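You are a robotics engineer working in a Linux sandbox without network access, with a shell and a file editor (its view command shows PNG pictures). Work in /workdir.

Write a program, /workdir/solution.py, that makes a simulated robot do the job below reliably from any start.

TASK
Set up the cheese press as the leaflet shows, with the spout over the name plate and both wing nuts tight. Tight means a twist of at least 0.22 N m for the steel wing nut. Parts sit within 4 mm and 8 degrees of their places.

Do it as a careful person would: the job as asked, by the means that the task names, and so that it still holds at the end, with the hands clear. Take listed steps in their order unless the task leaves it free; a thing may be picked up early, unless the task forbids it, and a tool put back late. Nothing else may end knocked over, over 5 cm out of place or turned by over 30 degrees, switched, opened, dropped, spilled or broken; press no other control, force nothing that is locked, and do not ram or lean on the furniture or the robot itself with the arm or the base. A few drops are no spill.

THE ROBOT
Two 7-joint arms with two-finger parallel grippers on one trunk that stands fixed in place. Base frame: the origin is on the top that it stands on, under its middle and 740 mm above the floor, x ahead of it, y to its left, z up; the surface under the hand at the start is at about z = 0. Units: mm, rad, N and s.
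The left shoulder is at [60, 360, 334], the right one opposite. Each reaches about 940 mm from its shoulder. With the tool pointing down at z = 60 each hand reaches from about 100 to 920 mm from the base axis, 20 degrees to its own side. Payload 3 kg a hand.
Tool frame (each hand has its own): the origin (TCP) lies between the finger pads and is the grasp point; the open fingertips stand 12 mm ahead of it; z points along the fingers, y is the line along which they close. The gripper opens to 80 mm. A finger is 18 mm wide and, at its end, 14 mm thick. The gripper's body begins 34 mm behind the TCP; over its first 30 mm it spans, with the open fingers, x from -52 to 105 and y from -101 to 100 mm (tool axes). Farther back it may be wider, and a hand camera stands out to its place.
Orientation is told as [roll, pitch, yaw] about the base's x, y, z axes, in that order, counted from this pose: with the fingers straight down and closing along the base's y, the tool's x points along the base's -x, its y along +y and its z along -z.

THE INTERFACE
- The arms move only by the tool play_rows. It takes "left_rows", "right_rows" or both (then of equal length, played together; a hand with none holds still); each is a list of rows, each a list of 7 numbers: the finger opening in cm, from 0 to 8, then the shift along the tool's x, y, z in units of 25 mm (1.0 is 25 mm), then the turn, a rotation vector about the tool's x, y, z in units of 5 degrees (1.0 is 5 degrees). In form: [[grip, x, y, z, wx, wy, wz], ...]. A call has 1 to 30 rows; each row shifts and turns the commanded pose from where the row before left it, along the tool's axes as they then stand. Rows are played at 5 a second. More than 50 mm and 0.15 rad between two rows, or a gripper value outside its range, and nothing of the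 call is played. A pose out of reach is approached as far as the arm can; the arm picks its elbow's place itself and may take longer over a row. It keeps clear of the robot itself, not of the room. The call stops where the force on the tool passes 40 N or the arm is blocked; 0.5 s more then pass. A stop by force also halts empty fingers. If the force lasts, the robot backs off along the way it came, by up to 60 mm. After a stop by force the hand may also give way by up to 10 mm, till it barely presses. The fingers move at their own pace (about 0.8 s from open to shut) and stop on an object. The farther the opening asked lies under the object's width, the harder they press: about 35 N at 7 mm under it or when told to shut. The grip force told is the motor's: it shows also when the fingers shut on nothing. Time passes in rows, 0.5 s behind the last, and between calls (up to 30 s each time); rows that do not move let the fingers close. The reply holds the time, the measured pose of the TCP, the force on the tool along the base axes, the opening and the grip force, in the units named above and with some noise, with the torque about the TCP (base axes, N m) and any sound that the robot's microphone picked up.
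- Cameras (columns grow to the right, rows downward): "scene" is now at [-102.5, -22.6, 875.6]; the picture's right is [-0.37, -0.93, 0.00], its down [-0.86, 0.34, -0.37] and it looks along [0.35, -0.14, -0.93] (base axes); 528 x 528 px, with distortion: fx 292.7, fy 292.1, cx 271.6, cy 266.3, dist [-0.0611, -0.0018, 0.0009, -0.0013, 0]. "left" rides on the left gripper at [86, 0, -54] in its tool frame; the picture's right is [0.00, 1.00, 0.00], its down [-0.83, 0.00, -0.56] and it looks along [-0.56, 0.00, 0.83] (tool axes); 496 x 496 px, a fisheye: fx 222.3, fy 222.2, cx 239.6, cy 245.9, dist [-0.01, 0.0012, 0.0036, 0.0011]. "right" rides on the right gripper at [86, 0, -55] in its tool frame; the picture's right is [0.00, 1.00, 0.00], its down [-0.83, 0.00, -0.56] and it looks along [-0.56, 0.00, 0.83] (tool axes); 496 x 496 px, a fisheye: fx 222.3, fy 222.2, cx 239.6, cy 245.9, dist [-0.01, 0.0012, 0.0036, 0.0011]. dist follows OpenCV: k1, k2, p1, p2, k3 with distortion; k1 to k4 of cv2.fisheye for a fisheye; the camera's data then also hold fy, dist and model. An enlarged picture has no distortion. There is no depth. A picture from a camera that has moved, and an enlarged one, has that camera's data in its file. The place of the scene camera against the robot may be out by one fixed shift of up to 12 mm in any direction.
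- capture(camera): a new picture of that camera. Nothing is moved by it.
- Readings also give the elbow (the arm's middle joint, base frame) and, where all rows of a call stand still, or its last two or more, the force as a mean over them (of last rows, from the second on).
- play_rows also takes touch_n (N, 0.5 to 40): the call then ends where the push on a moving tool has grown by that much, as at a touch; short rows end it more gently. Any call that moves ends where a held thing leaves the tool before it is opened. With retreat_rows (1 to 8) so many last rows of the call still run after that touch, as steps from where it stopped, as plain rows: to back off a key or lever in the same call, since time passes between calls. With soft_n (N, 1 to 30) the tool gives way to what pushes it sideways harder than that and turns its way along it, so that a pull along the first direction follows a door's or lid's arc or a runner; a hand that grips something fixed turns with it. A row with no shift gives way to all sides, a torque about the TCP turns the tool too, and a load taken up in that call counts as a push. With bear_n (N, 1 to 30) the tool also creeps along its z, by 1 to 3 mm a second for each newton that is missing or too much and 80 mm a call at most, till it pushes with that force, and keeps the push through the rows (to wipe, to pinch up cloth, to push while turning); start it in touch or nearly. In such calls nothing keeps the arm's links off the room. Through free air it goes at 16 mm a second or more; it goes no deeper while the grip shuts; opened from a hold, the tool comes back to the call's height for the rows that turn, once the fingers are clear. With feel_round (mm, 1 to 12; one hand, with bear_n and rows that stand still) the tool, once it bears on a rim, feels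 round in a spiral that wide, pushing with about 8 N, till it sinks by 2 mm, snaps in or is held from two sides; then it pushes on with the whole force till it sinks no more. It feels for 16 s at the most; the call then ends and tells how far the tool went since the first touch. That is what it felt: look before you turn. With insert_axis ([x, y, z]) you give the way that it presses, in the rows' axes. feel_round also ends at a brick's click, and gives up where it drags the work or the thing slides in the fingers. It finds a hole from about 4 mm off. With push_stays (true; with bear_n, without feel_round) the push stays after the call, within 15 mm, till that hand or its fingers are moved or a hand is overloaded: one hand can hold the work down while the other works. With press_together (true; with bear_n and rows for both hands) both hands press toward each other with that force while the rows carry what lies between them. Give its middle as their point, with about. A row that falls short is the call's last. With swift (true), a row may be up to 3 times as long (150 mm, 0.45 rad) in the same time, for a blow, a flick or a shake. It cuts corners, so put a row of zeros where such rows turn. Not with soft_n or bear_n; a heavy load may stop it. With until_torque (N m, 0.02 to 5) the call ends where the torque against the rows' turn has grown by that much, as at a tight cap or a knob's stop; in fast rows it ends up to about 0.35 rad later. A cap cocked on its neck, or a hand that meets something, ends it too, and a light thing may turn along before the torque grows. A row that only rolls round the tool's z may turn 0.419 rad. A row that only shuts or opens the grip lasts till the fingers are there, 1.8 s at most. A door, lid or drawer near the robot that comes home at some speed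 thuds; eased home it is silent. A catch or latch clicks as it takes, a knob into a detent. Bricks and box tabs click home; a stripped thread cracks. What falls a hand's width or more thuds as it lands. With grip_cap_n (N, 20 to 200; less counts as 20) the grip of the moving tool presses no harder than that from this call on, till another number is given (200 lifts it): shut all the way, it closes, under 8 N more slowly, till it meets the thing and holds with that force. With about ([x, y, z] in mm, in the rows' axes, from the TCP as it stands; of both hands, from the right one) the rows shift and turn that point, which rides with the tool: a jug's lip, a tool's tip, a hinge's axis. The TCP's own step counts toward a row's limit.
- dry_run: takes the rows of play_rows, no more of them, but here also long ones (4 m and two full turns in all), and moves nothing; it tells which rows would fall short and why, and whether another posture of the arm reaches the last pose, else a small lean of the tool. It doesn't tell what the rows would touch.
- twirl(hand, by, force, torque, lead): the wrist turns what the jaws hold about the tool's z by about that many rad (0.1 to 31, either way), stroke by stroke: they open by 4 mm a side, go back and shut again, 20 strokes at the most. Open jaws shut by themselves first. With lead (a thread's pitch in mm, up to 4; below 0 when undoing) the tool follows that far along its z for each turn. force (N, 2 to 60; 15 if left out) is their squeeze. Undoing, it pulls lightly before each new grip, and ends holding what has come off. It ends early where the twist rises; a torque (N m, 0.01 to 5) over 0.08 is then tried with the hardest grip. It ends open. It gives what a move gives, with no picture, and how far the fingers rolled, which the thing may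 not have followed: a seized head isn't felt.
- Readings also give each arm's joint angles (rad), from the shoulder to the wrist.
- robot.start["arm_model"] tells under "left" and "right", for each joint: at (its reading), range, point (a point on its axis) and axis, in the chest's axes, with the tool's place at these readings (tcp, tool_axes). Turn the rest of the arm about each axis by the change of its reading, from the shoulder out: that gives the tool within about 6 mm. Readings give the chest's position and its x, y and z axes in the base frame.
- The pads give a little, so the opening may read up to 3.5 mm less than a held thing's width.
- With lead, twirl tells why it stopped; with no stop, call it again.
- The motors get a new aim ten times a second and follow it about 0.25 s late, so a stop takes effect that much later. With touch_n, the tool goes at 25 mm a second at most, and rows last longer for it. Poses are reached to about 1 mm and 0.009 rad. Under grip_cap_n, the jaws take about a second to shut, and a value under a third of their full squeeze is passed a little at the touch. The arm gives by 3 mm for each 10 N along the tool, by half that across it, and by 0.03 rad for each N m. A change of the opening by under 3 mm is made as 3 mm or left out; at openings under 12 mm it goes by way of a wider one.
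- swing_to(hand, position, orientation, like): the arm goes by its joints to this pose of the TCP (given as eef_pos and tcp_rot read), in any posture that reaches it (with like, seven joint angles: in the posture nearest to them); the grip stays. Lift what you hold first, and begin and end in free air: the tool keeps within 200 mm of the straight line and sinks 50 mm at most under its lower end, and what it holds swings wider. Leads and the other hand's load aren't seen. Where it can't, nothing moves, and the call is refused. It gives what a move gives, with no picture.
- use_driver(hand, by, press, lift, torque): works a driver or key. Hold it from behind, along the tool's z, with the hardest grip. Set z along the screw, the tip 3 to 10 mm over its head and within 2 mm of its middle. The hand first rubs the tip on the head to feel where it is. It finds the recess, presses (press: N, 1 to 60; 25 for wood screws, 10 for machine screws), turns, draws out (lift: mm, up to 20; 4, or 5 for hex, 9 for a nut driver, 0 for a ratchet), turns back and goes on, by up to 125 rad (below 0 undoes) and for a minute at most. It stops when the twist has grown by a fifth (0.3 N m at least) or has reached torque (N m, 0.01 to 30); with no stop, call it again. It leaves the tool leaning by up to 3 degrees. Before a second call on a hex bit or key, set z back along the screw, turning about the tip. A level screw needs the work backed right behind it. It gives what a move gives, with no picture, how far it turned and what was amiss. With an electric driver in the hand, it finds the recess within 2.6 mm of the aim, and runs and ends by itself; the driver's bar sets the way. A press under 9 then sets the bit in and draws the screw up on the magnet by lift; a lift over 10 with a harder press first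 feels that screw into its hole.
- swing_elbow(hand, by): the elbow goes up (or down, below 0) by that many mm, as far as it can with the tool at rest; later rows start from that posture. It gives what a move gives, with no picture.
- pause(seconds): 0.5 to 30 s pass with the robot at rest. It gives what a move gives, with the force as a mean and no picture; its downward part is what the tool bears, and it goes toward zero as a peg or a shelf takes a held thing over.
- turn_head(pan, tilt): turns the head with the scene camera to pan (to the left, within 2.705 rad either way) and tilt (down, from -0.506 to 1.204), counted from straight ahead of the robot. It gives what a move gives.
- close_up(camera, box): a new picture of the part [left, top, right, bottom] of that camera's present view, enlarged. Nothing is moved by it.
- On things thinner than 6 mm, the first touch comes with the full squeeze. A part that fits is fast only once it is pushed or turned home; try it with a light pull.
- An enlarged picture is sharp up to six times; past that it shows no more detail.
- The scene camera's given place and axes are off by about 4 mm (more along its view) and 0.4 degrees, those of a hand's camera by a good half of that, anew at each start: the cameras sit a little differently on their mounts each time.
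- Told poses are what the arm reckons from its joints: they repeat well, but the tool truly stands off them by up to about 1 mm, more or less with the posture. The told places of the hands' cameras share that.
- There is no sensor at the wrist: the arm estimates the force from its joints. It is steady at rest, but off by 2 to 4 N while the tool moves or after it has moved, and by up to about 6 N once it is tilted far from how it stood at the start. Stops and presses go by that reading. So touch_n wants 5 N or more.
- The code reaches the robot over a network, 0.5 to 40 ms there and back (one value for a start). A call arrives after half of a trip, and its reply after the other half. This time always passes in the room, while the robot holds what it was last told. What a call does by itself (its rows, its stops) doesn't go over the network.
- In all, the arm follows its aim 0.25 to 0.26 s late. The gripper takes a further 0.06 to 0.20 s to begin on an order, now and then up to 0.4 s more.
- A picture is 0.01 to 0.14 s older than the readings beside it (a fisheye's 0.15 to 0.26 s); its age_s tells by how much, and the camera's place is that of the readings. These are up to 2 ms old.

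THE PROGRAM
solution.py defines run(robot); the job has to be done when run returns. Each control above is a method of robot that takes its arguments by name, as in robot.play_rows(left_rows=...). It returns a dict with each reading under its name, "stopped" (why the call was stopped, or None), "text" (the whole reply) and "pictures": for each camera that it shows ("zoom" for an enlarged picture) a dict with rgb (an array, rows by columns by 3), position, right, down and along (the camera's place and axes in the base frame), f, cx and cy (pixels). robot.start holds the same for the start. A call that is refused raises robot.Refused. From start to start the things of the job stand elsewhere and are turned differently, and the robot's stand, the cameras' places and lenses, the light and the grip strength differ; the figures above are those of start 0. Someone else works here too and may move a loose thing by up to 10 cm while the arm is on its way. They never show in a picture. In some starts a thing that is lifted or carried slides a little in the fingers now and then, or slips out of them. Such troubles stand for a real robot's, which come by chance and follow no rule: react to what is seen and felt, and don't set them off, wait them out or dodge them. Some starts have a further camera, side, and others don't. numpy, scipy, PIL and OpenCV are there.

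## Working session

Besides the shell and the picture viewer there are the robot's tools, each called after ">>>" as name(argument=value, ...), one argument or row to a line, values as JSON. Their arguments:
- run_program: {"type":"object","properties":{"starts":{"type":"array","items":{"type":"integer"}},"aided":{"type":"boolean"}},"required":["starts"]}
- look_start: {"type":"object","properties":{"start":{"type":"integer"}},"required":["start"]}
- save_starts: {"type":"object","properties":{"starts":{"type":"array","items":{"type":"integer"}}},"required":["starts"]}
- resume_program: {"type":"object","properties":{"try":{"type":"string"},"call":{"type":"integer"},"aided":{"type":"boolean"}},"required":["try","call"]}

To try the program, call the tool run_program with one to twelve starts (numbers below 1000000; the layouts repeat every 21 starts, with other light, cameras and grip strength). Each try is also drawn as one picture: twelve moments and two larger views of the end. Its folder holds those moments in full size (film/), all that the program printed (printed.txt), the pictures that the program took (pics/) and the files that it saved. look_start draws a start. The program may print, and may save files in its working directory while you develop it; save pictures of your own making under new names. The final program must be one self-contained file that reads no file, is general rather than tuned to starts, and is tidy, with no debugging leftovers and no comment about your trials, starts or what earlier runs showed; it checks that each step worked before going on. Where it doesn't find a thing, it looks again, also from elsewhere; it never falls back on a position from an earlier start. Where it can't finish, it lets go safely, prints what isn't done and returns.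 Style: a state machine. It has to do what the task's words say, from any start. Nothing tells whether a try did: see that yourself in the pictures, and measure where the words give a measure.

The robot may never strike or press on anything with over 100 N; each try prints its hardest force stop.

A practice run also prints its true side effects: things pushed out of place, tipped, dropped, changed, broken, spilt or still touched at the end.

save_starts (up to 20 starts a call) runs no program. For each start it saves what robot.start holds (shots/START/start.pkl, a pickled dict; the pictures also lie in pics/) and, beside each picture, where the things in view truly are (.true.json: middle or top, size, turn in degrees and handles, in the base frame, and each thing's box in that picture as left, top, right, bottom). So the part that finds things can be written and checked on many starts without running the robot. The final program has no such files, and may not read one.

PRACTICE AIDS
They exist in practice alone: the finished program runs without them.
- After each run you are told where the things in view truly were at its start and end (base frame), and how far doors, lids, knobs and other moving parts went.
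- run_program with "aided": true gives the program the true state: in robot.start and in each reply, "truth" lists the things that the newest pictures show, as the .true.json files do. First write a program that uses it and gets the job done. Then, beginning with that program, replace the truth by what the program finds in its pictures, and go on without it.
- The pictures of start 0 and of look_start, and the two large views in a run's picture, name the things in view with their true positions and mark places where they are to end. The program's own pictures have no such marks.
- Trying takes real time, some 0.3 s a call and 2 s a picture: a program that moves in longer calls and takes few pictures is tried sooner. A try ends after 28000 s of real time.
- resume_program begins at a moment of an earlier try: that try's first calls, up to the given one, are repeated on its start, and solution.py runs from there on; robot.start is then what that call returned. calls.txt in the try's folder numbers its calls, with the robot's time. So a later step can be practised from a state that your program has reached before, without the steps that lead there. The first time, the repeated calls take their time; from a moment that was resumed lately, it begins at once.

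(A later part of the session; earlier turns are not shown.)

>>> run_program(
  starts=[84,85,86,92,101,103,95,88],
  aided=true,
)

```text
start 84: the program ran to its end; ended at 307 s after 284 calls; force stops 0; side effects: none; picture: runs/038_start84/film.png
truly, at the start (base frame, mm): press base middle [311.0, -94.0, 110.0], turned -93.0 degrees; drip tray middle [141.0, 159.0, 10.0], turned -54.0 degrees; curd hoop middle [522.0, -27.0, 38.0], turned 119.0 degrees; follower disc middle [173.0, -608.0, 18.0], turned -178.0 degrees; pusher block middle [327.0, 158.0, 26.0], turned -165.0 degrees; press beam middle [407.0, -448.0, 11.0], turned 57.0 degrees; press spring middle [288.0, -387.0, 16.0], turned 48.0 degrees; press spring middle [215.0, -255.0, 16.0], turned 158.0 degrees; steel wing nut middle [142.0, -194.0, 9.0], turned -22.0 degrees; steel wing nut middle [261.0, -504.0, 9.0], turned 119.0 degrees; cheese press leaflet middle [653.0, -365.0, 133.0], turned -91.0 degrees; canning jar middle [690.0, 280.0, 84.0], turned -76.0 degrees; canning jar middle [680.0, 400.0, 63.0], turned -90.0 degrees
truly, at the end (base frame, mm): press base middle [310.0, -94.0, 110.0], turned -93.0 degrees; drip tray middle [141.0, 159.0, 10.0], turned -54.0 degrees; curd hoop middle [522.0, -27.0, 38.0], turned 119.0 degrees; follower disc middle [173.0, -608.0, 18.0], turned -178.0 degrees; pusher block middle [327.0, 158.0, 26.0], turned -165.0 degrees; press beam middle [407.0, -448.0, 11.0], turned 57.0 degrees; press spring middle [288.0, -387.0, 16.0], turned 48.0 degrees; press spring middle [215.0, -255.0, 16.0], turned 158.0 degrees; steel wing nut middle [316.0, -7.0, 221.0], turned -123.0 degrees; steel wing nut middle [305.0, -182.0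, 221.0], turned -94.0 degrees
The cheese press is set up, and both wing nuts are tight.

start 85: the program ran to its end; ended at 288 s after 290 calls; force stops 0; side effects: none; picture: runs/038_start85/film.png
truly, at the start (base frame, mm): press base middle [245.0, 74.0, 110.0], turned -157.0 degrees; drip tray middle [302.0, 370.0, 10.0], turned 6.0 degrees; curd hoop middle [404.0, -172.0, 38.0], turned -90.0 degrees; follower disc middle [53.0, -178.0, 18.0], turned -121.0 degrees; pusher block middle [469.0, 36.0, 26.0], turned 97.0 degrees; press beam middle [262.0, -191.0, 11.0], turned -99.0 degrees; press spring middle [143.0, -185.0, 16.0], turned -172.0 degrees; press spring middle [145.0, -111.0, 16.0], turned 16.0 degrees; steel wing nut middle [313.0, -381.0, 9.0], turned -15.0 degrees; steel wing nut middle [351.0, -261.0, 9.0], turned 82.0 degrees; cheese press leaflet middle [647.0, -145.0, 133.0], turned -85.0 degrees; canning jar middle [620.0, -530.0, 63.0], turned -104.0 degrees
truly, at the end (base frame, mm): press base middle [245.0, 73.0, 110.0], turned -157.0 degrees; drip tray middle [302.0, 370.0, 10.0], turned 6.0 degrees; curd hoop middle [404.0, -172.0, 38.0], turned -90.0 degrees; follower disc middle [53.0, -178.0, 18.0], turned -121.0 degrees; pusher block middle [469.0, 36.0, 26.0], turned 97.0 degrees; press beam middle [262.0, -191.0, 11.0], turned -99.0 degrees; press spring middle [143.0, -185.0, 16.0], turned -172.0 degrees; press spring middle [145.0, -111.0, 16.0], turned 16.0 degrees; steel wing nut middle [326.0, 107.0, 221.0], turned -126.0 degrees; steel wing nut middle [164.0, 39.0, 221.0], turned -126.0 degrees
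solution.py:2144: RuntimeWarning: invalid value encountered in scalar divide
  shown = [guide.outline(eye, cover.at(tool.shifted(shift)))[3].sum() / guide.outline(eye, NOTHING)[3].sum()
The cheese press is set up, and both wing nuts are tight.

start 86: the program ran to its end; ended at 270 s after 257 calls; force stops 0; side effects: none; picture: runs/038_start86/film.png
truly, at the start (base frame, mm): press base middle [323.0, -91.0, 110.0], turned 180.0 degrees; drip tray middle [237.0, 161.0, 10.0], turned -107.0 degrees; curd hoop middle [415.0, -306.0, 38.0], turned 151.0 degrees; follower disc middle [427.0, -473.0, 18.0], turned -86.0 degrees; pusher block middle [471.0, 132.0, 26.0], turned 176.0 degrees; press beam middle [306.0, -595.0, 11.0], turned 178.0 degrees; press spring middle [14.0, -191.0, 16.0], turned -29.0 degrees; press spring middle [129.0, -505.0, 16.0], turned -149.0 degrees; steel wing nut middle [220.0, -527.0, 9.0], turned -8.0 degrees; steel wing nut middle [305.0, -285.0, 9.0], turned 93.0 degrees; cheese press leaflet middle [625.0, -430.0, 133.0], turned -99.0 degrees; canning jar middle [690.0, 280.0, 84.0], turned -76.0 degrees; canning jar middle [620.0, -730.0, 63.0], turned -104.0 degrees
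truly, at the end (base frame, mm): press base middle [323.0, -90.0, 110.0], turned 180.0 degrees; drip tray middle [237.0, 161.0, 10.0], turned -107.0 degrees; curd hoop middle [415.0, -306.0, 38.0], turned 151.0 degrees; follower disc middle [427.0, -473.0, 18.0], turned -86.0 degrees; pusher block middle [471.0, 132.0, 26.0], turned 176.0 degrees; press beam middle [306.0, -595.0, 11.0], turned 178.0 degrees; press spring middle [14.0, -191.0, 16.0], turned -29.0 degrees; press spring middle [129.0, -505.0, 16.0], turned -149.0 degrees; steel wing nut middle [235.0, -90.0, 221.0], turned -152.0 degrees; steel wing nut middle [411.0, -91.0, 221.0], turned -61.0 degrees
grasp: the left arm was hindered: stopped in row 6 (left hand): the held thing left the tool; the commanded pose is now the measured one
The cheese press is set up, and both wing nuts are tight.

start 92: the program ran to its end; ended at 567 s after 531 calls; force stops 0; side effects: none; picture: runs/038_start92/film.png
truly, at the start (base frame, mm): press base middle [284.0, -100.0, 110.0], turned 6.0 degrees; drip tray middle [162.0, 152.0, 10.0], turned 90.0 degrees; curd hoop middle [366.0, -308.0, 38.0], turned -92.0 degrees; follower disc middle [159.0, -543.0, 18.0], turned -42.0 degrees; pusher block middle [549.0, -31.0, 26.0], turned 29.0 degrees; press beam middle [349.0, -476.0, 11.0], turned 15.0 degrees; press spring middle [209.0, -266.0, 16.0], turned -60.0 degrees; press spring middle [258.0, -346.0, 16.0], turned -101.0 degrees; steel wing nut middle [155.0, -245.0, 9.0], turned 98.0 degrees; steel wing nut middle [426.0, -592.0, 9.0], turned 131.0 degrees; cheese press leaflet middle [602.0, -322.0, 133.0], turned -82.0 degrees; canning jar middle [620.0, -730.0, 63.0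], turned -104.0 degrees; canning jar middle [690.0, 280.0, 84.0], turned -76.0 degrees
truly, at the end (base frame, mm): press base middle [283.0, -100.0, 110.0], turned 6.0 degrees; drip tray middle [162.0, 152.0, 10.0], turned 90.0 degrees; curd hoop middle [366.0, -308.0, 38.0], turned -92.0 degrees; follower disc middle [159.0, -543.0, 18.0], turned -42.0 degrees; pusher block middle [549.0, -31.0, 26.0], turned 29.0 degrees; press beam middle [349.0, -476.0, 11.0], turned 15.0 degrees; press spring middle [209.0, -266.0, 16.0], turned -60.0 degrees; press spring middle [258.0, -346.0, 16.0], turned -101.0 degrees; steel wing nut middle [371.0, -90.0, 221.0], turned -173.0 degrees; steel wing nut middle [196.0, -109.0, 221.0], turned -144.0 degrees
solution.py:2144: RuntimeWarning: invalid value encountered in scalar divide
  shown = [guide.outline(eye, cover.at(tool.shifted(shift)))[3].sum() / guide.outline(eye, NOTHING)[3].sum()
seat: the right arm was hindered: stopped in row 1 (right hand): the held thing left the tool; the commanded pose is now the measured one
check: the wing nut is not seen at its place
approach: the wing nut is not where it was seen
approach: the wing nut is not where it was seen
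survey: the wing nut is not to be seen
choose: no arm can move the wing nut
Not done: the wing nut is not in place; the drip tray is not in place; the curd hoop is not in place; the follower is not in place; the pusher is not in place; the beam is not in place; the spring is not in place; the spring is not in place; the wing nuts are not known to be tight

start 101: the program ran to its end; ended at 353 s after 335 calls; force stops 0; side effects: none; picture: runs/038_start101/film.png
truly, at the start (base frame, mm): press base middle [380.0, 171.0, 110.0], turned -81.0 degrees; drip tray middle [341.0, 485.0, 10.0], turned -72.0 degrees; curd hoop middle [390.0, -69.0, 38.0], turned -97.0 degrees; follower disc middle [345.0, -249.0, 18.0], turned -171.0 degrees; pusher block middle [163.0, 141.0, 26.0], turned -161.0 degrees; press beam middle [106.0, -66.0, 11.0], turned 101.0 degrees; press spring middle [272.0, -86.0, 16.0], turned -163.0 degrees; press spring middle [197.0, 221.0, 16.0], turned -179.0 degrees; steel wing nut middle [232.0, -306.0, 9.0], turned 37.0 degrees; steel wing nut middle [210.0, -34.0, 9.0], turned 51.0 degrees; cheese press leaflet middle [637.0, -124.0, 133.0], turned -94.0 degrees; canning jar middle [620.0, -430.0, 63.0], turned -104.0 degrees
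truly, at the end (base frame, mm): press base middle [380.0, 171.0, 110.0], turned -81.0 degrees; drip tray middle [341.0, 485.0, 10.0], turned -72.0 degrees; curd hoop middle [390.0, -69.0, 38.0], turned -97.0 degrees; follower disc middle [345.0, -249.0, 18.0], turned -171.0 degrees; pusher block middle [163.0, 141.0, 26.0], turned -161.0 degrees; press beam middle [106.0, -66.0, 11.0], turned 101.0 degrees; press spring middle [272.0, -86.0, 16.0], turned -163.0 degrees; press spring middle [197.0, 221.0, 16.0], turned -179.0 degrees; steel wing nut middle [394.0, 85.0, 221.0], turned 8.0 degrees; steel wing nut middle [366.0, 258.0, 221.0], turned -80.0 degrees
grasp: the jaws missed the wing nut
level: no arm can get there
level: no arm can get there
seat: the right arm was hindered: stopped in row 2 (right hand): the held thing left the tool; the commanded pose is now the measured one
check: the wing nut is not seen at its place
choose: no arm can move the wing nut
choose: no arm can move the wing nut
choose: no arm can move the wing nut
Not done: the wing nut is not in place; the drip tray is not in place; the curd hoop is not in place; the follower is not in place; the pusher is not in place; the beam is not in place; the spring is not in place; the spring is not in place; the wing nuts are not known to be tight

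start 103: the program ran to its end; ended at 311 s after 295 calls; force stops 1, the hardest at 40 N; side effects: none; picture: runs/038_start103/film.png
truly, at the start (base frame, mm): press base middle [219.0, 22.0, 110.0], turned 17.0 degrees; drip tray middle [432.0, 278.0, 10.0], turned -146.0 degrees; curd hoop middle [385.0, -202.0, 38.0], turned -166.0 degrees; follower disc middle [98.0, -191.0, 18.0], turned -43.0 degrees; pusher block middle [442.0, -1.0, 26.0], turned 99.0 degrees; press beam middle [256.0, -300.0, 11.0], turned -99.0 degrees; press spring middle [328.0, -343.0, 16.0], turned 100.0 degrees; press spring middle [484.0, -297.0, 16.0], turned 86.0 degrees; steel wing nut middle [480.0, -169.0, 9.0], turned 6.0 degrees; steel wing nut middle [334.0, -458.0, 9.0], turned -145.0 degrees; cheese press leaflet middle [621.0, -299.0, 133.0], turned -91.0 degrees; canning jar middle [620.0, -630.0, 63.0], turned -104.0 degrees; canning jar middle [690.0, 380.0, 84.0], turned -76.0 degrees
truly, at the end (base frame, mm): press base middle [219.0, 22.0, 110.0], turned 17.0 degrees; drip tray middle [432.0, 278.0, 10.0], turned -146.0 degrees; curd hoop middle [385.0, -202.0, 38.0], turned -166.0 degrees; follower disc middle [98.0, -191.0, 18.0], turned -43.0 degrees; pusher block middle [442.0, -1.0, 26.0], turned 99.0 degrees; press beam middle [256.0, -300.0, 11.0], turned -99.0 degrees; press spring middle [328.0, -343.0, 16.0], turned 100.0 degrees; press spring middle [484.0, -297.0, 16.0], turned 86.0 degrees; steel wing nut middle [303.0, 48.0, 221.0], turned -103.0 degrees; steel wing nut middle [135.0, -3.0, 221.0], turned -133.0 degrees
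The cheese press is set up, and both wing nuts are tight.

start 95: the program ran to its end; ended at 303 s after 272 calls; force stops 0; side effects: none; picture: runs/038_start95/film.png
truly, at the start (base frame, mm): press base middle [198.0, -12.0, 110.0], turned 176.0 degrees; drip tray middle [286.0, 243.0, 10.0], turned -22.0 degrees; curd hoop middle [351.0, -289.0, 38.0], turned 21.0 degrees; follower disc middle [276.0, -513.0, 18.0], turned 5.0 degrees; pusher block middle [540.0, 77.0, 26.0], turned -47.0 degrees; press beam middle [484.0, -162.0, 11.0], turned -90.0 degrees; press spring middle [296.0, -423.0, 16.0], turned -54.0 degrees; press spring middle [411.0, -93.0, 16.0], turned -124.0 degrees; steel wing nut middle [178.0, -283.0, 9.0], turned -90.0 degrees; steel wing nut middle [255.0, -173.0, 9.0], turned -64.0 degrees; cheese press leaflet middle [645.0, -315.0, 133.0], turned -95.0 degrees; canning jar middle [620.0, -630.0, 63.0], turned -104.0 degrees
truly, at the end (base frame, mm): press base middle [198.0, -11.0, 110.0], turned 176.0 degrees; drip tray middle [286.0, 243.0, 10.0], turned -22.0 degrees; curd hoop middle [351.0, -289.0, 38.0], turned 21.0 degrees; follower disc middle [276.0, -513.0, 18.0], turned 5.0 degrees; pusher block middle [540.0, 77.0, 26.0], turned -47.0 degrees; press beam middle [484.0, -162.0, 11.0], turned -90.0 degrees; press spring middle [296.0, -423.0, 16.0], turned -54.0 degrees; press spring middle [411.0, -93.0, 16.0], turned -124.0 degrees; steel wing nut middle [111.0, -6.0, 221.0], turned -35.0 degrees; steel wing nut middle [286.0, -17.0, 221.0], turned -93.0 degrees
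The cheese press is set up, and both wing nuts are tight.

start 88: the program ran to its end; ended at 302 s after 279 calls; force stops 0; side effects: none; picture: runs/038_start88/film.png
truly, at the start (base frame, mm): press base middle [325.0, -199.0, 110.0], turned 89.0 degrees; drip tray middle [208.0, 60.0, 10.0], turned 134.0 degrees; curd hoop middle [150.0, -212.0, 38.0], turned 12.0 degrees; follower disc middle [301.0, -404.0, 18.0], turned 45.0 degrees; pusher block middle [461.0, -76.0, 26.0], turned -37.0 degrees; press beam middle [170.0, -531.0, 11.0], turned 82.0 degrees; press spring middle [393.0, -532.0, 16.0], turned 68.0 degrees; press spring middle [312.0, -578.0, 16.0], turned -167.0 degrees; steel wing nut middle [328.0, -514.0, 9.0], turned 4.0 degrees; steel wing nut middle [214.0, -365.0, 9.0], turned 95.0 degrees; cheese press leaflet middle [633.0, -384.0, 133.0], turned -86.0 degrees; canning jar middle [690.0, 180.0, 84.0], turned -76.0 degrees; canning jar middle [680.0, 300.0, 63.0], turned -90.0 degrees
truly, at the end (base frame, mm): press base middle [325.0, -199.0, 110.0], turned 89.0 degrees; drip tray middle [208.0, 60.0, 10.0], turned 134.0 degrees; curd hoop middle [150.0, -212.0, 38.0], turned 12.0 degrees; follower disc middle [301.0, -404.0, 18.0], turned 45.0 degrees; pusher block middle [461.0, -76.0, 26.0], turned -37.0 degrees; press beam middle [170.0, -531.0, 11.0], turned 82.0 degrees; press spring middle [393.0, -532.0, 16.0], turned 68.0 degrees; press spring middle [312.0, -578.0, 16.0], turned -167.0 degrees; steel wing nut middle [323.0, -287.0, 221.0], turned -121.0 degrees; steel wing nut middle [325.0, -111.0, 221.0], turned -31.0 degrees
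solution.py:2144: RuntimeWarning: invalid value encountered in scalar divide
  shown = [guide.outline(eye, cover.at(tool.shifted(shift)))[3].sum() / guide.outline(eye, NOTHING)[3].sum()
The cheese press is set up, and both wing nuts are tight.
```

```bash
cd /workdir; cat /tmp/mock.txt | cut -c1-200; for s in 84 85 86 88 92 95 101 103; do echo == $s; grep '^=plan wing\|^!!\|^STATE level\|^=let_in wing\|^STATE lay\|^STATE check' runs/038_start$s/log.txt | sed 's/\[ *[-0-9. ]*\] \[ *[-0-9. ]*\]$//; s/=plan wing nut/P/; s/STATE //; s/ call.*//; s/cost.*) //; s/=let_in wing nut//' | cut -c1-60 | tr '\n' '|'; echo; done
```

```text
030_start43 [245.  74.] r5/2s r1/1s r11/2s r1/1s l5/1s l3/2s l4/1s l3/2s l4/1s F1 F1
028_start23 [323. -91.] r2/1s l1/1s r1/1s l1/1s r5/0s r5/3s r13/5s l4/1s r6/2s F1 F1
030_start45 [366. 195.] r10/2s r1/1s r1/1s l3/1s l4/0s r4/2s r4/1s l10/1s lRELAY10/2s l4/1s F1 F1
028_start25 [ 325. -199.] l3/2s l2/1s r9/1s l1/0s r11/1s r4/2s r3/1s r4/3s r15/3s F1 F1
030_start48 [482. 424.] lRELAY13/8s l2/1s l1/3s l1/2s l1/2s l4/2s r3/9s l5/7s l4/8s l3/6s F1 F1
029_start28 [372.  57.] l3/2s r2/3s l1/2s r1/1s r4/1s l3/4s l4/7s l3/1s l3/2s F1 F1
030_start52 [ 363. -135.] r4/1s l2/1s l7/2s l1/0s r12/1s r3/1s r4/5s r3/2s r4/2s F1 F1
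029_start32 [198. -12.] r4/1s l1/1s r8/2s l1/1s l4/0s r3/1s l4/2s l8/2s lRELAY8/3s r10/1s F1 F3
030_start54 [373. 246.] l11/1s r1/1s r2/1s l4/0s l4/0s l3/1s r4/1s l3/1s l8/1s F1 F1
029_start34 [286. -72.] l2/2s l5/3s r1/1s l1/1s r10/1s r4/4s r9/3s r4/3s lRELAY9/5s l7/1s F1 F1
030_start57 [387. 276.] l9/2s l1/1s l2/1s r4/2s r5/1s l4/4s r6/3s l3/2s r6/1s F1 F2
029_start37 [350. 180.] l6/2s r1/2s l2/1s l3/1s rRELAY16/3s r4/0s r3/1s r3/0s l3/2s l4/2s F1 F1
029_start40 [219.  22.] l3/2s r1/1s l8/2s r1/1s l5/1s r3/1s l3/1s r4/3s r6/1s F1 F1
030_start26 [368. 265.] l10/1s r1/1s r1/1s l3/1s l7/1s l3/4s r3/1s l3/1s l12/1s F3 F1
030_start29 [ 284. -100.] r5/1s l1/1s r9/1s l1/1s r5/0s l4/2s l5/2s r4/0s r16/1s F1 F1
030_start30 [ 351. -224.] r4/1s r3/3s r3/0s l1/0s r5/0s r4/2s r4/2s r6/4s r8/2s F1 F1
030_start35 [336. 162.] l5/1s r1/1s r1/1s l2/1s l7/1s l4/2s l4/1s l3/1s l4/1s F1 F1
030_start38 [380. 171.] l3/1s r1/1s l1/1s r1/1s r9/1s r3/1s l3/1s l3/2s r12/1s F1 F1
030_start39 [ 234. -178.] l2/2s l1/1s r18/2s l2/1s l10/1s r4/4s l5/2s r3/3s r5/1s F6 F1
== 84
P left RELAY grasp [-0.  8. 12.] lean 1.77 |lay_down|P left press grasp [-0.  8. 12.] lean 1.77 |level|P left press grasp [-0.  8. 12.] lean 1.77 | True foot 210.2|check|P right RELAY grasp [ 0.  7. 13.] lean 2.07 |lay_down|P right press grasp [-0.  8. 12.] lean 1.77 |P right RELAY grasp [-0.  9. 12.] lean 2.37 |lay_down|P left press grasp [-0.  8. 12.] lean 1.77 | True foot 209.7|check|!! The cheese press is set up, and both wing nuts are tight.|
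== 85
P left RELAY grasp [-0.  8. 12.] lean 1.77 |lay_down|P left press grasp [-0.  8. 12.] lean 1.77 |level|P left press grasp [-0.  8. 12.] lean 1.77 | True foot 210.4|check|P left RELAY grasp [0. 7. 9.] lean 1.48 |lay_down|P left RELAY grasp [0. 7. 9.] lean 1.66 |lay_down|P left press grasp [ 0.  7. 16.] lean 1.25 |level|P left press grasp [ 0.  8. 12.] lean 1.77 | True foot 208.4|check|!! The cheese press is set up, and both wing nuts are tight.|
== 86
P left RELAY grasp [-0.  8. 12.] lean 1.77 |!! grasp: the left arm was hindered: stopped in row 6 (left |P left press grasp [ 0.  8. 12.] lean 1.77 | True foot 207.8|check|P right RELAY grasp [-0.  8. 12.] lean 1.77 |lay_down|P right press grasp [-0.  8. 12.] lean 1.77 |level|P left press grasp [-0.  8. 12.] lean 1.77 | True foot 210.3|check|!! The cheese press is set up, and both wing nuts are tight.|
== 88
P right RELAY grasp [ 0.  7. 13.] lean 2.07 |lay_down|P right press grasp [ 0.  8. 12.] lean 1.77 |level|P right press grasp [-0.  8. 12.] lean 1.77 | True foot 210.4|check|P right RELAY grasp [ 0.  7. 16.] lean 1.27 |lay_down|P right press grasp [ 0.  7. 16.] lean 1.25 |level|P right press grasp [-0.  8. 12.] lean 1.77 | True foot 209.5|check|!! The cheese press is set up, and both wing nuts are tight.|
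== 92
P right RELAY grasp [ 0.  7. 13.] lean 2.07 |lay_down|P right press grasp [ 0.  8. 12.] lean 1.77 |P left press grasp [-0.  8. 12.] lean 1.77 | True foot 213.6|check|P right RELAY grasp [-0. 11. 13.] lean 1.27 |lay_down|P right press grasp [-0.  8. 12.] lean 1.77 |level|P right press grasp [-0.  8. 12.] lean 1.77 |level|P right press grasp [-0.  8. 12.] lean 1.77 |level|P right press grasp [-0.  8. 12.] lean 1.77 |level|P right press grasp [ 0.  5. 16.] lean 1.57 |!! seat: the right arm was hindered: stopped in row 1 (right|check|!! check: the wing nut is not seen at its place|P right press grasp [ 0.  4. 22.] lean 0.30 |!! approach: the wing nut is not where it was seen|P right press grasp [ 0.  7. 20.] lean 0.55 |!! approach: the wing nut is not where it was seen|!! survey: the wing nut is not to be seen|!! choose: no arm can move the wing nut|!! Not done: the wing nut is not in place; the drip tray is |
== 95
P left RELAY grasp [0. 5. 9.] lean 1.57 |lay_down|P left press grasp [-0.  8. 12.] lean 1.77 |level|P right press grasp [ 0. 10. 12.] lean 1.52 | True foot 209.2|check|P left RELAY grasp [0. 7. 9.] lean 1.66 |lay_down|P left press grasp [ 0.  5. 16.] lean 1.57 |level|P right press grasp [-0.  8. 12.] lean 1.77 | True foot 208.7|check|!! The cheese press is set up, and both wing nuts are tight.|
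== 101
P left RELAY grasp [ 0.  5. 16.] lean 1.57 |lay_down|P left press grasp [ 0.  5. 16.] lean 1.57 |P left press grasp [-0.  8. 12.] lean 1.77 | True foot 210.4|check|P left RELAY grasp [1. 8. 9.] lean 1.57 |!! grasp: the jaws missed the wing nut|P right press grasp [-0. -8. 19.] lean 0.80 |level|!! level: no arm can get there|P right press grasp [-0. -8. 19.] lean 0.80 |level|!! level: no arm can get there|P right press grasp [-0. -8. 19.] lean 0.80 |P right press grasp [-0. -8. 19.] lean 0.80 |!! seat: the right arm was hindered: stopped in row 2 (right|check|!! check: the wing nut is not seen at its place|!! choose: no arm can move the wing nut|!! choose: no arm can move the wing nut|!! choose: no arm can move the wing nut|!! Not done: the wing nut is not in place; the drip tray is |
== 103
P right RELAY grasp [ 0.  7. 13.] lean 2.07 |lay_down|P left press grasp [-0.  8. 12.] lean 1.77 |level|P left press grasp [-0.  8. 12.] lean 1.77 | True foot 210.5|check|P right RELAY grasp [-0.  7.  9.] lean 1.57 |lay_down|P right press grasp [ 0.  8. 12.] lean 1.77 |level|P right press grasp [ 0.  8. 12.] lean 1.77 |level|P left press grasp [-0.  8. 12.] lean 1.77 | True foot 210.4|check|!! The cheese press is set up, and both wing nuts are tight.|
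```

```bash
cd /workdir; for s in 92 101; do n=$(grep -n '^!! seat' runs/038_start$s/log.txt | head -1 | cut -d: -f1); sed -n "$((n-22)),$((n+16))p" runs/038_start$s/log.txt | grep -v ' pic ' | sed 's/ T\[[^]]*\]//' | cut -c1-200; echo; done
```

```text
=grip wing nut [0.76, 0.39, 0.72, 0.41, 0.41, 0.44, 0.48, 0.74, 0.47, 0.42, 0.64, 0.42] [-16.8   0.    4.3] at [373.5 -92.  265.8] err [ 0.5  1.  -0.2] yaw -84/-81.0 tilt 1/3
  #296 play_ r t321.1 p[376.7, -90.8, 270.9] r[-2.211, 1.552, -1.74] F[0.5, -4.4, -0.6] g39.8/34    
  #297 play_ r t322.2 p[384.6, -106.1, 250.7] r[-2.178, 1.552, -1.707] F[0.5, -5.1, -2.5] g39.8/34    
=grip wing nut [0.72, 0.71, 0.49, 0.42, 0.41, 0.72, 0.42, 0.7, 0.47, 0.59, 0.47, 0.49] [-16.8   0.    4.3] at [ 380.6 -108.2  245.7] err [ 0.6  0.8 -0.3] yaw -84/-81.0 tilt 0/2
  #302 play_ r t324.8 p[368.8, -73.8, 250.2] r[-2.185, 1.552, -1.719] F[-1.6, -4.6, -3.1] g39.8/34    
=grip wing nut [0.76, 0.75, 0.49, 0.38, 0.36, 0.73, 0.44, 0.73, 0.45, 0.59, 0.45, 0.44] [-16.8   0.    4.3] at [365.  -76.2 245. ] err [ 1.   0.8 -0. ] yaw -84/-81.0 tilt 0/2
   locate m0.90 n76 moved [-0.8  3.2 -0.3] 0.0deg
  #307 play_ r t326.9 p[376.2, -87.0, 250.9] r[-2.147, 1.552, -1.681] F[-1.2, -3.6, -3.2] g39.8/34    
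  #308 play_ r t327.7 p[376.2, -87.0, 242.9] r[-2.178, 1.552, -1.712] F[0.1, -4.0, -2.7] g39.8/34    
  #309 play_ r t328.4 p[375.4, -86.4, 242.7] r[-2.246, 1.543, -1.78] F[0.1, -3.8, -2.2] g39.8/34    
  #310 play_ r t329.1 p[376.0, -87.3, 242.7] r[-2.199, 1.552, -1.724] F[-0.2, -4.6, -1.5] g39.8/34    
  #311 play_ r t331.1 p[375.5, -87.2, 230.0] r[-2.251, 1.548, -1.78] F[-0.4, -4.1, -1.7] g39.8/34 {'touch_n': 6.0}   
  #312 play_ r t331.8 p[375.1, -87.5, 227.4] r[-2.269, 1.551, -1.8] F[0.3, -1.9, -2.0] g39.8/34 {'touch_n': 14.0}   
  #313 play_ r t332.8 p[375.6, -87.6, 226.0] r[-2.233, 1.55, -1.76] F[0.7, -5.1, -1.5] g39.2/33 {'touch_n': 6.0} ["stopped in row 2 (right hand): the force on the tool changed by as much as was asked;
  #314 play_ r t333.9 p[374.8, -87.8, 227.5] r[-2.278, 1.548, -1.805] F[-1.4, -5.3, -2.1] g15.3/34  ['stopped in row 1 (right hand): the held thing left the tool; the commanded pose is now the measure
   cpu seat 0.8
!! seat: the right arm was hindered: stopped in row 1 (right hand): the held thing left the tool; the commanded pose is now the measured one
STATE recover call 314 t334 placed 1 setbacks 5
  #316 play_ r t337.5 p[374.8, -87.8, 227.4] r[-2.293, 1.548, -1.819] F[0.4, -5.9, -2.0] g55.6/0    
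  #317 play_ r t338.9 p[374.5, -88.0, 267.5] r[-2.244, 1.55, -1.772] F[-0.2, -4.0, -3.3] g55.6/0    
   cpu recover 0.0
STATE check call 317 t339 placed 1 setbacks 5
  #321 play_ r t340.7 p[374.7, -88.0, 270.9] r[-2.277, 1.55, -1.805] F[0.0, -3.7, -3.0] g55.6/0    
   locate m0.42 n77 moved [-0.2 -0.1 -0. ] -8.7deg
=refit wing nut False m0.42 n76 at [371.6 -89.4 220.4] err [ 0.6  0.6 -0.6] yaw -84/-173.0 tilt 0/0
   cpu check 0.1
!! check: the wing nut is not seen at its place
STATE recover call 321 t341 placed 1 setbacks 6
  #323 play_ r t345.3 p[374.4, -87.9, 351.2] r[-2.265, 1.55, -1.791] F[0.7, -3.6, -2.0] g55.6/0    
   cpu recover 0.0
STATE survey call 323 t345 placed 1 setbacks 6

  #251 play_ r t261.9 p[399.1, 82.8, 273.6] r[-0.009, -0.801, 2.948] F[0.6, -0.4, -0.1] g39.8/34    
  #252 play_ r t263.1 p[405.0, 112.1, 252.9] r[-0.007, -0.794, 2.949] F[-1.1, -0.9, 1.0] g39.8/34    
=grip wing nut [0.88, 0.27, 0.88, 0.86, 0.29, 0.88, 0.87, 0.87, 0.45, 0.57, 0.64, 0.51] [10.2 -0.7 17.3] at [400.1 113.6 245.2] err [ 2.1  0.6 -0.8] yaw 99/-84.0 tilt 0/1
  #257 play_ r t265.7 p[395.8, 65.1, 253.3] r[-0.009, -0.794, 2.949] F[0.4, 3.4, 0.5] g39.8/33    
=grip wing nut [0.88, 0.85, 0.89, 0.88, 0.31, 0.88, 0.88, 0.87, 0.44, 0.55, 0.65, 0.49] [10.2 -0.7 17.3] at [390.9  67.1 245.3] err [ 1.9  0.1 -0.7] yaw 99/-84.0 tilt 0/1
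   locate m0.83 n78 moved [ 1.8  1.2 -0.2] 0.0deg
  #262 play_ r t267.8 p[400.4, 84.0, 253.2] r[-0.007, -0.787, 2.956] F[0.8, -0.4, 0.3] g39.8/34    
  #263 play_ r t268.5 p[400.5, 84.6, 245.4] r[-0.008, -0.786, 2.956] F[0.5, 0.4, 0.8] g39.8/34    
  #264 play_ r t269.2 p[399.4, 83.0, 245.2] r[-0.008, -0.786, 2.956] F[1.4, 0.0, 0.5] g39.8/34    
  #265 play_ r t269.9 p[400.5, 83.2, 244.9] r[-0.004, -0.794, 2.955] F[0.2, 1.1, -0.2] g39.8/34    
  #266 play_ r t271.9 p[400.6, 83.5, 232.0] r[-0.004, -0.794, 2.955] F[0.2, 1.6, 1.8] g39.8/34 {'touch_n': 6.0}   
  #267 play_ r t272.6 p[400.6, 83.4, 229.8] r[-0.004, -0.794, 2.955] F[-1.2, 0.3, 1.9] g39.8/35 {'touch_n': 14.0}   
  #268 play_ r t273.8 p[401.2, 83.1, 227.5] r[-0.004, -0.794, 2.951] F[0.5, 1.7, 1.4] g39.3/32 {'touch_n': 6.0} ["stopped in row 3 (right hand): the force on the tool changed by as much as was asked; 
  #269 play_ r t274.5 p[401.2, 83.0, 227.5] r[-0.003, -0.792, 2.952] F[2.4, 2.6, -1.9] g39.1/32    
  #270 play_ r t275.1 p[400.5, 83.7, 228.0] r[-0.004, -0.794, 2.952] F[0.4, 2.8, 0.5] g18.7/0 {'touch_n': 6.0} ['stopped in row 2 (right hand): the held thing left the tool; the commanded pose is now 
   cpu seat 0.9
!! seat: the right arm was hindered: stopped in row 2 (right hand): the held thing left the tool; the commanded pose is now the measured one
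STATE recover call 270 t275 placed 1 setbacks 6
  #272 play_ r t278.7 p[400.3, 83.7, 227.9] r[-0.004, -0.794, 2.952] F[-0.7, 3.1, 1.1] g56.4/0    
  #273 play_ r t280.0 p[400.3, 83.4, 268.1] r[-0.004, -0.794, 2.952] F[-1.4, 1.9, 0.7] g56.4/0    
   cpu recover 0.0
STATE check call 273 t280 placed 1 setbacks 6
  #277 play_ r t281.8 p[400.0, 83.4, 273.5] r[-0.004, -0.794, 2.952] F[-1.3, 1.0, 0.4] g56.4/0    
   locate m0.44 n92 moved [-0.   0.2 -0. ] -11.2deg
=refit wing nut False m0.42 n96 at [395.2  85.4 220.4] err [ 1.2  0.4 -0.6] yaw 99/8.0 tilt 0/0
   cpu check 0.1
!! check: the wing nut is not seen at its place
STATE recover call 277 t282 placed 1 setbacks 7
  #279 play_ r t286.3 p[400.4, 83.2, 353.1] r[-0.004, -0.794, 2.952] F[-0.4, 2.1, 0.6] g56.4/0    
   cpu recover 0.0
STATE survey call 279 t286 placed 1 setbacks 7
```

```bash
cd /workdir; for s in 92 103; do n=$(grep -n '^STATE level' runs/038_start$s/log.txt | sed -n 2p | cut -d: -f1); sed -n "$((n-2)),$((n+30))p" runs/038_start$s/log.txt | grep -v ' pic ' | sed 's/ T\[[^]]*\]//' | cut -c1-150; echo; done; n=$(grep -n 'passed its limit' runs/038_start103/log.txt | head -1| cut -d: -f1); sed -n "$((n-4)),$((n+1))p" runs/038_start103/log.txt | cut -c1-220
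```

```text
=refit wing nut True m0.70 n91 at [473.1  64.4   8.5] err [1.1 0.4 0.5] yaw -91/-91.0 tilt 90/90
   cpu approach 0.2
STATE level call 203 t228 placed 1 setbacks 1
  #204 swing r t229.1 p[460.4, 64.6, 69.2] r[0.0, 0.002, 3.133] F[-1.1, -0.8, 0.6] g55.8/0   qerr 0.05 [ 1.18  0.56 -0.36  2.08  0.36  0.56 -2.56]
  #205 play_ r t229.8 p[460.2, 64.5, 69.2] r[0.0, 0.002, 3.133] F[-1.1, -0.9, 0.6] g55.8/0    
   locate m0.72 n90 moved [ 0.1 -0.1  0. ] -0.4deg
=refit wing nut True m0.72 n90 at [473.2  64.4   8.5] err [1.2 0.4 0.5] yaw -91/-91.0 tilt 90/90
  #209 play_ r t232.2 p[460.2, 64.5, 69.2] r[0.0, 0.0, 3.133] F[-1.2, -0.8, 0.6] g25.7/0    
  #210 play_ r t233.3 p[459.9, 64.1, 44.3] r[0.002, 0.0, 3.124] F[-0.2, -0.3, 0.6] g25.7/0    
  #211 play_ r t234.0 p[460.3, 65.2, 44.3] r[0.002, 0.0, 3.124] F[-0.2, -0.8, 0.2] g25.7/0    
  #212 play_ r t234.9 p[460.2, 64.8, 44.0] r[0.0, 0.0, 3.124] F[0.4, -0.8, 0.3] g25.7/0    
  #213 play_ r t236.1 p[460.8, 65.0, 32.0] r[0.0, 0.0, 3.124] F[-0.3, -0.1, -0.6] g25.7/0 {'touch_n': 6.0}   
  #214 play_ r t239.3 p[460.8, 64.7, 22.5] r[0.002, 0.0, 3.124] F[-0.5, 0.6, -0.2] g25.7/0 {'touch_n': 6.0} ["stopped in row 13 (right hand): the forc
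  #215 play_ r t240.1 p[460.8, 64.6, 23.9] r[0.002, 0.0, 3.124] F[-0.7, 0.5, -0.8] g25.7/0    
  #216 play_ r t241.8 p[460.8, 64.8, 22.6] r[0.002, 0.0, 3.124] F[-1.2, 0.9, 0.0] g25.7/0 {'touch_n': 6.0} ["stopped in row 6 (right hand): the force 
  #217 play_ r t243.1 p[460.1, 64.6, 69.6] r[0.0, 0.0, 3.124] F[-0.4, 1.0, 0.5] g25.7/0    
  #218 play_ r t244.2 p[460.2, 64.5, 69.0] r[0.0, 0.0, 3.124] F[-0.2, 0.6, 0.8] g55.8/0    
   locate m0.45 n96 moved [2.4 0.6 0. ] -12.6deg
   locate m0.58 n98 moved [ 13.2 -10.7  -0. ] -96.8deg
   locate m0.49 n92 moved [ 13.5 -10.7  -0. ] -99.1deg
   locate m0.73 n90 moved [ 13.4 -10.3  -0. ] -91.7deg
   locate m0.43 n90 moved [3.5 2.1 0. ] -109.6deg
   locate m0.41 n96 moved [11.9 -6.9 -0. ] -100.2deg
=refit wing nut True m0.45 n96 at [473.4  65.9   8.5] err [ 1.4 -0.1  0.5] yaw -92/-92.0 tilt 90/90
   cpu level 0.9
STATE choose call 221 t245 placed 1 setbacks 2
=plan wing nut right cost 2.3 (0.0 0.0) press grasp [-0.  8. 12.] lean 1.77 [ 0.76  0.52  0.01  1.94  0.18  0.84 -2.48] [ 0.66  0.82  0.01  1.42  0.09
   cpu choose 0.5
STATE approach call 221 t245 placed 1 setbacks 2

  #194 play_ r t213.4 p[525.1, 91.5, 107.0] r[0.0, 0.201, 1.604] F[0.4, -0.4, -3.2] g55.4/0    
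   cpu approach 1.3
STATE level call 194 t213 placed 1 setbacks 0
  #195 swing r t214.8 p[524.6, 78.2, 68.7] r[-0.001, 0.003, 1.538] F[1.0, -0.6, -0.1] g55.4/0   qerr 0.00 [ 0.45  0.68  0.33  1.85 -0.34  0.67 -0.56]
  #196 play_ r t215.5 p[524.6, 78.2, 68.8] r[0.0, 0.001, 1.538] F[1.1, -0.7, -0.1] g55.4/0    
   locate m0.73 n92 moved [0.1 0.2 0. ] -0.2deg
=refit wing nut True m0.74 n92 at [525.1  91.8   8.5] err [0.1 1.8 0.5] yaw -2/-1.0 tilt 90/90
  #200 play_ r t217.9 p[524.7, 78.2, 68.8] r[0.0, 0.001, 1.538] F[1.1, -0.5, -0.1] g26.2/0    
  #201 play_ r t219.0 p[524.9, 79.0, 43.8] r[0.0, 0.001, 1.538] F[0.0, -1.1, -0.5] g26.2/0    
  #202 play_ r t220.1 p[524.1, 78.9, 31.6] r[0.0, 0.003, 1.538] F[-0.6, -0.8, -0.8] g26.2/0 {'touch_n': 6.0}   
  #203 play_ r t223.1 p[524.6, 78.9, 23.0] r[0.0, 0.001, 1.538] F[0.2, -0.5, 0.5] g26.2/0 {'touch_n': 6.0} ["stopped in row 12 (right hand): the force
  #204 play_ r t223.8 p[524.4, 78.9, 24.3] r[-0.001, 0.001, 1.538] F[0.2, -0.3, -0.9] g26.2/0    
  #205 play_ r t225.4 p[524.4, 78.6, 22.9] r[0.0, 0.002, 1.529] F[-0.1, -0.9, 0.1] g26.2/0 {'touch_n': 6.0} ["stopped in row 5 (right hand): the force
  #206 play_ r t226.5 p[524.2, 78.9, 68.2] r[0.0, 0.003, 1.527] F[-0.8, -1.5, -1.5] g26.2/0    
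  #207 play_ r t227.7 p[524.2, 78.8, 69.2] r[0.0, 0.002, 1.527] F[-0.6, -1.5, -1.4] g56.3/0    
   locate m0.48 n96 moved [ 6.2  3.1 -0. ] -10.8deg
   locate m0.54 n96 moved [5.4 2.5 0. ] -5.0deg
   locate m0.73 n91 moved [4.6 2.6 0. ] -0.4deg
   locate m0.43 n91 moved [ 5.5  2.5 -0. ] -9.4deg
   locate m0.36 n88 moved [ 2.8  9.  -0. ] -146.5deg
   locate m0.50 n94 moved [ 8.1  5.5 -0. ] -17.0deg
=refit wing nut True m0.50 n94 at [529.5  92.6   8.5] err [0.5 1.6 0.5] yaw -0/-2.0 tilt 90/90
   cpu level 1.0
STATE choose call 210 t229 placed 1 setbacks 1
=plan wing nut right cost 2.7 (0.1 0.0) press grasp [ 0.  8. 12.] lean 1.77 [ 0.48  0.71  0.38  1.65 -0.46  1.01 -0.49] [ 1.19  1.04 -0.02  1.06 -0.47
   cpu choose 0.5
STATE approach call 210 t229 placed 1 setbacks 1
  #211 swing r t231.2 p[529.0, 92.2, 106.1] r[0.0, 0.201, 1.566] F[0.4, -0.9, -1.6] g56.3/0   qerr 0.01 [ 0.48  0.71  0.38  1.65 -0.45  1.01 -0.5 ]
  #212 play_ r t231.9 p[529.2, 92.8, 106.8] r[0.0, 0.199, 1.566] F[0.6, -0.6, -1.5] g56.3/0    

  #224 play_ r t239.9 p[529.3, 79.1, 44.1] r[0.003, 0.0, 1.56] F[1.1, -1.7, -2.6] T[-0.02, 0.15, -0.06] g26.2/0    
  #225 play_ r t241.1 p[529.3, 79.1, 31.9] r[0.003, 0.0, 1.56] F[0.3, -0.5, -0.9] T[-0.14, 0.18, -0.06] g26.2/0 {'touch_n': 6.0}   
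  #226 play_ r t244.6 p[529.1, 78.6, 20.5] r[0.003, 0.0, 1.56] F[-0.1, -1.7, 0.0] T[-0.21, 0.24, -0.09] g26.2/1 {'touch_n': 6.0} ["stopped in row 14 (right hand): the force on the tool changed by as much as was asked; th
  #227 play_ r t245.3 p[529.2, 78.8, 21.5] r[0.003, 0.0, 1.56] F[0.0, -2.0, -1.2] T[-0.1, 0.25, -0.04] g26.2/0    
  #228 play_ r t246.4 p[529.2, 79.9, 21.6] r[0.003, -0.002, 1.56] F[-0.1, -1.6, -0.7] T[-0.02, 0.13, -0.03] g26.2/0 {'touch_n': 6.0} ['stopped in row 3 (right hand): the force on the tool passed its limit at 40 N (the re
  #229 play_ r t247.1 p[529.4, 80.2, 22.5] r[0.002, -0.002, 1.56] F[-0.3, -1.4, -1.0] T[-0.01, 0.07, 0.0] g26.2/0    
```

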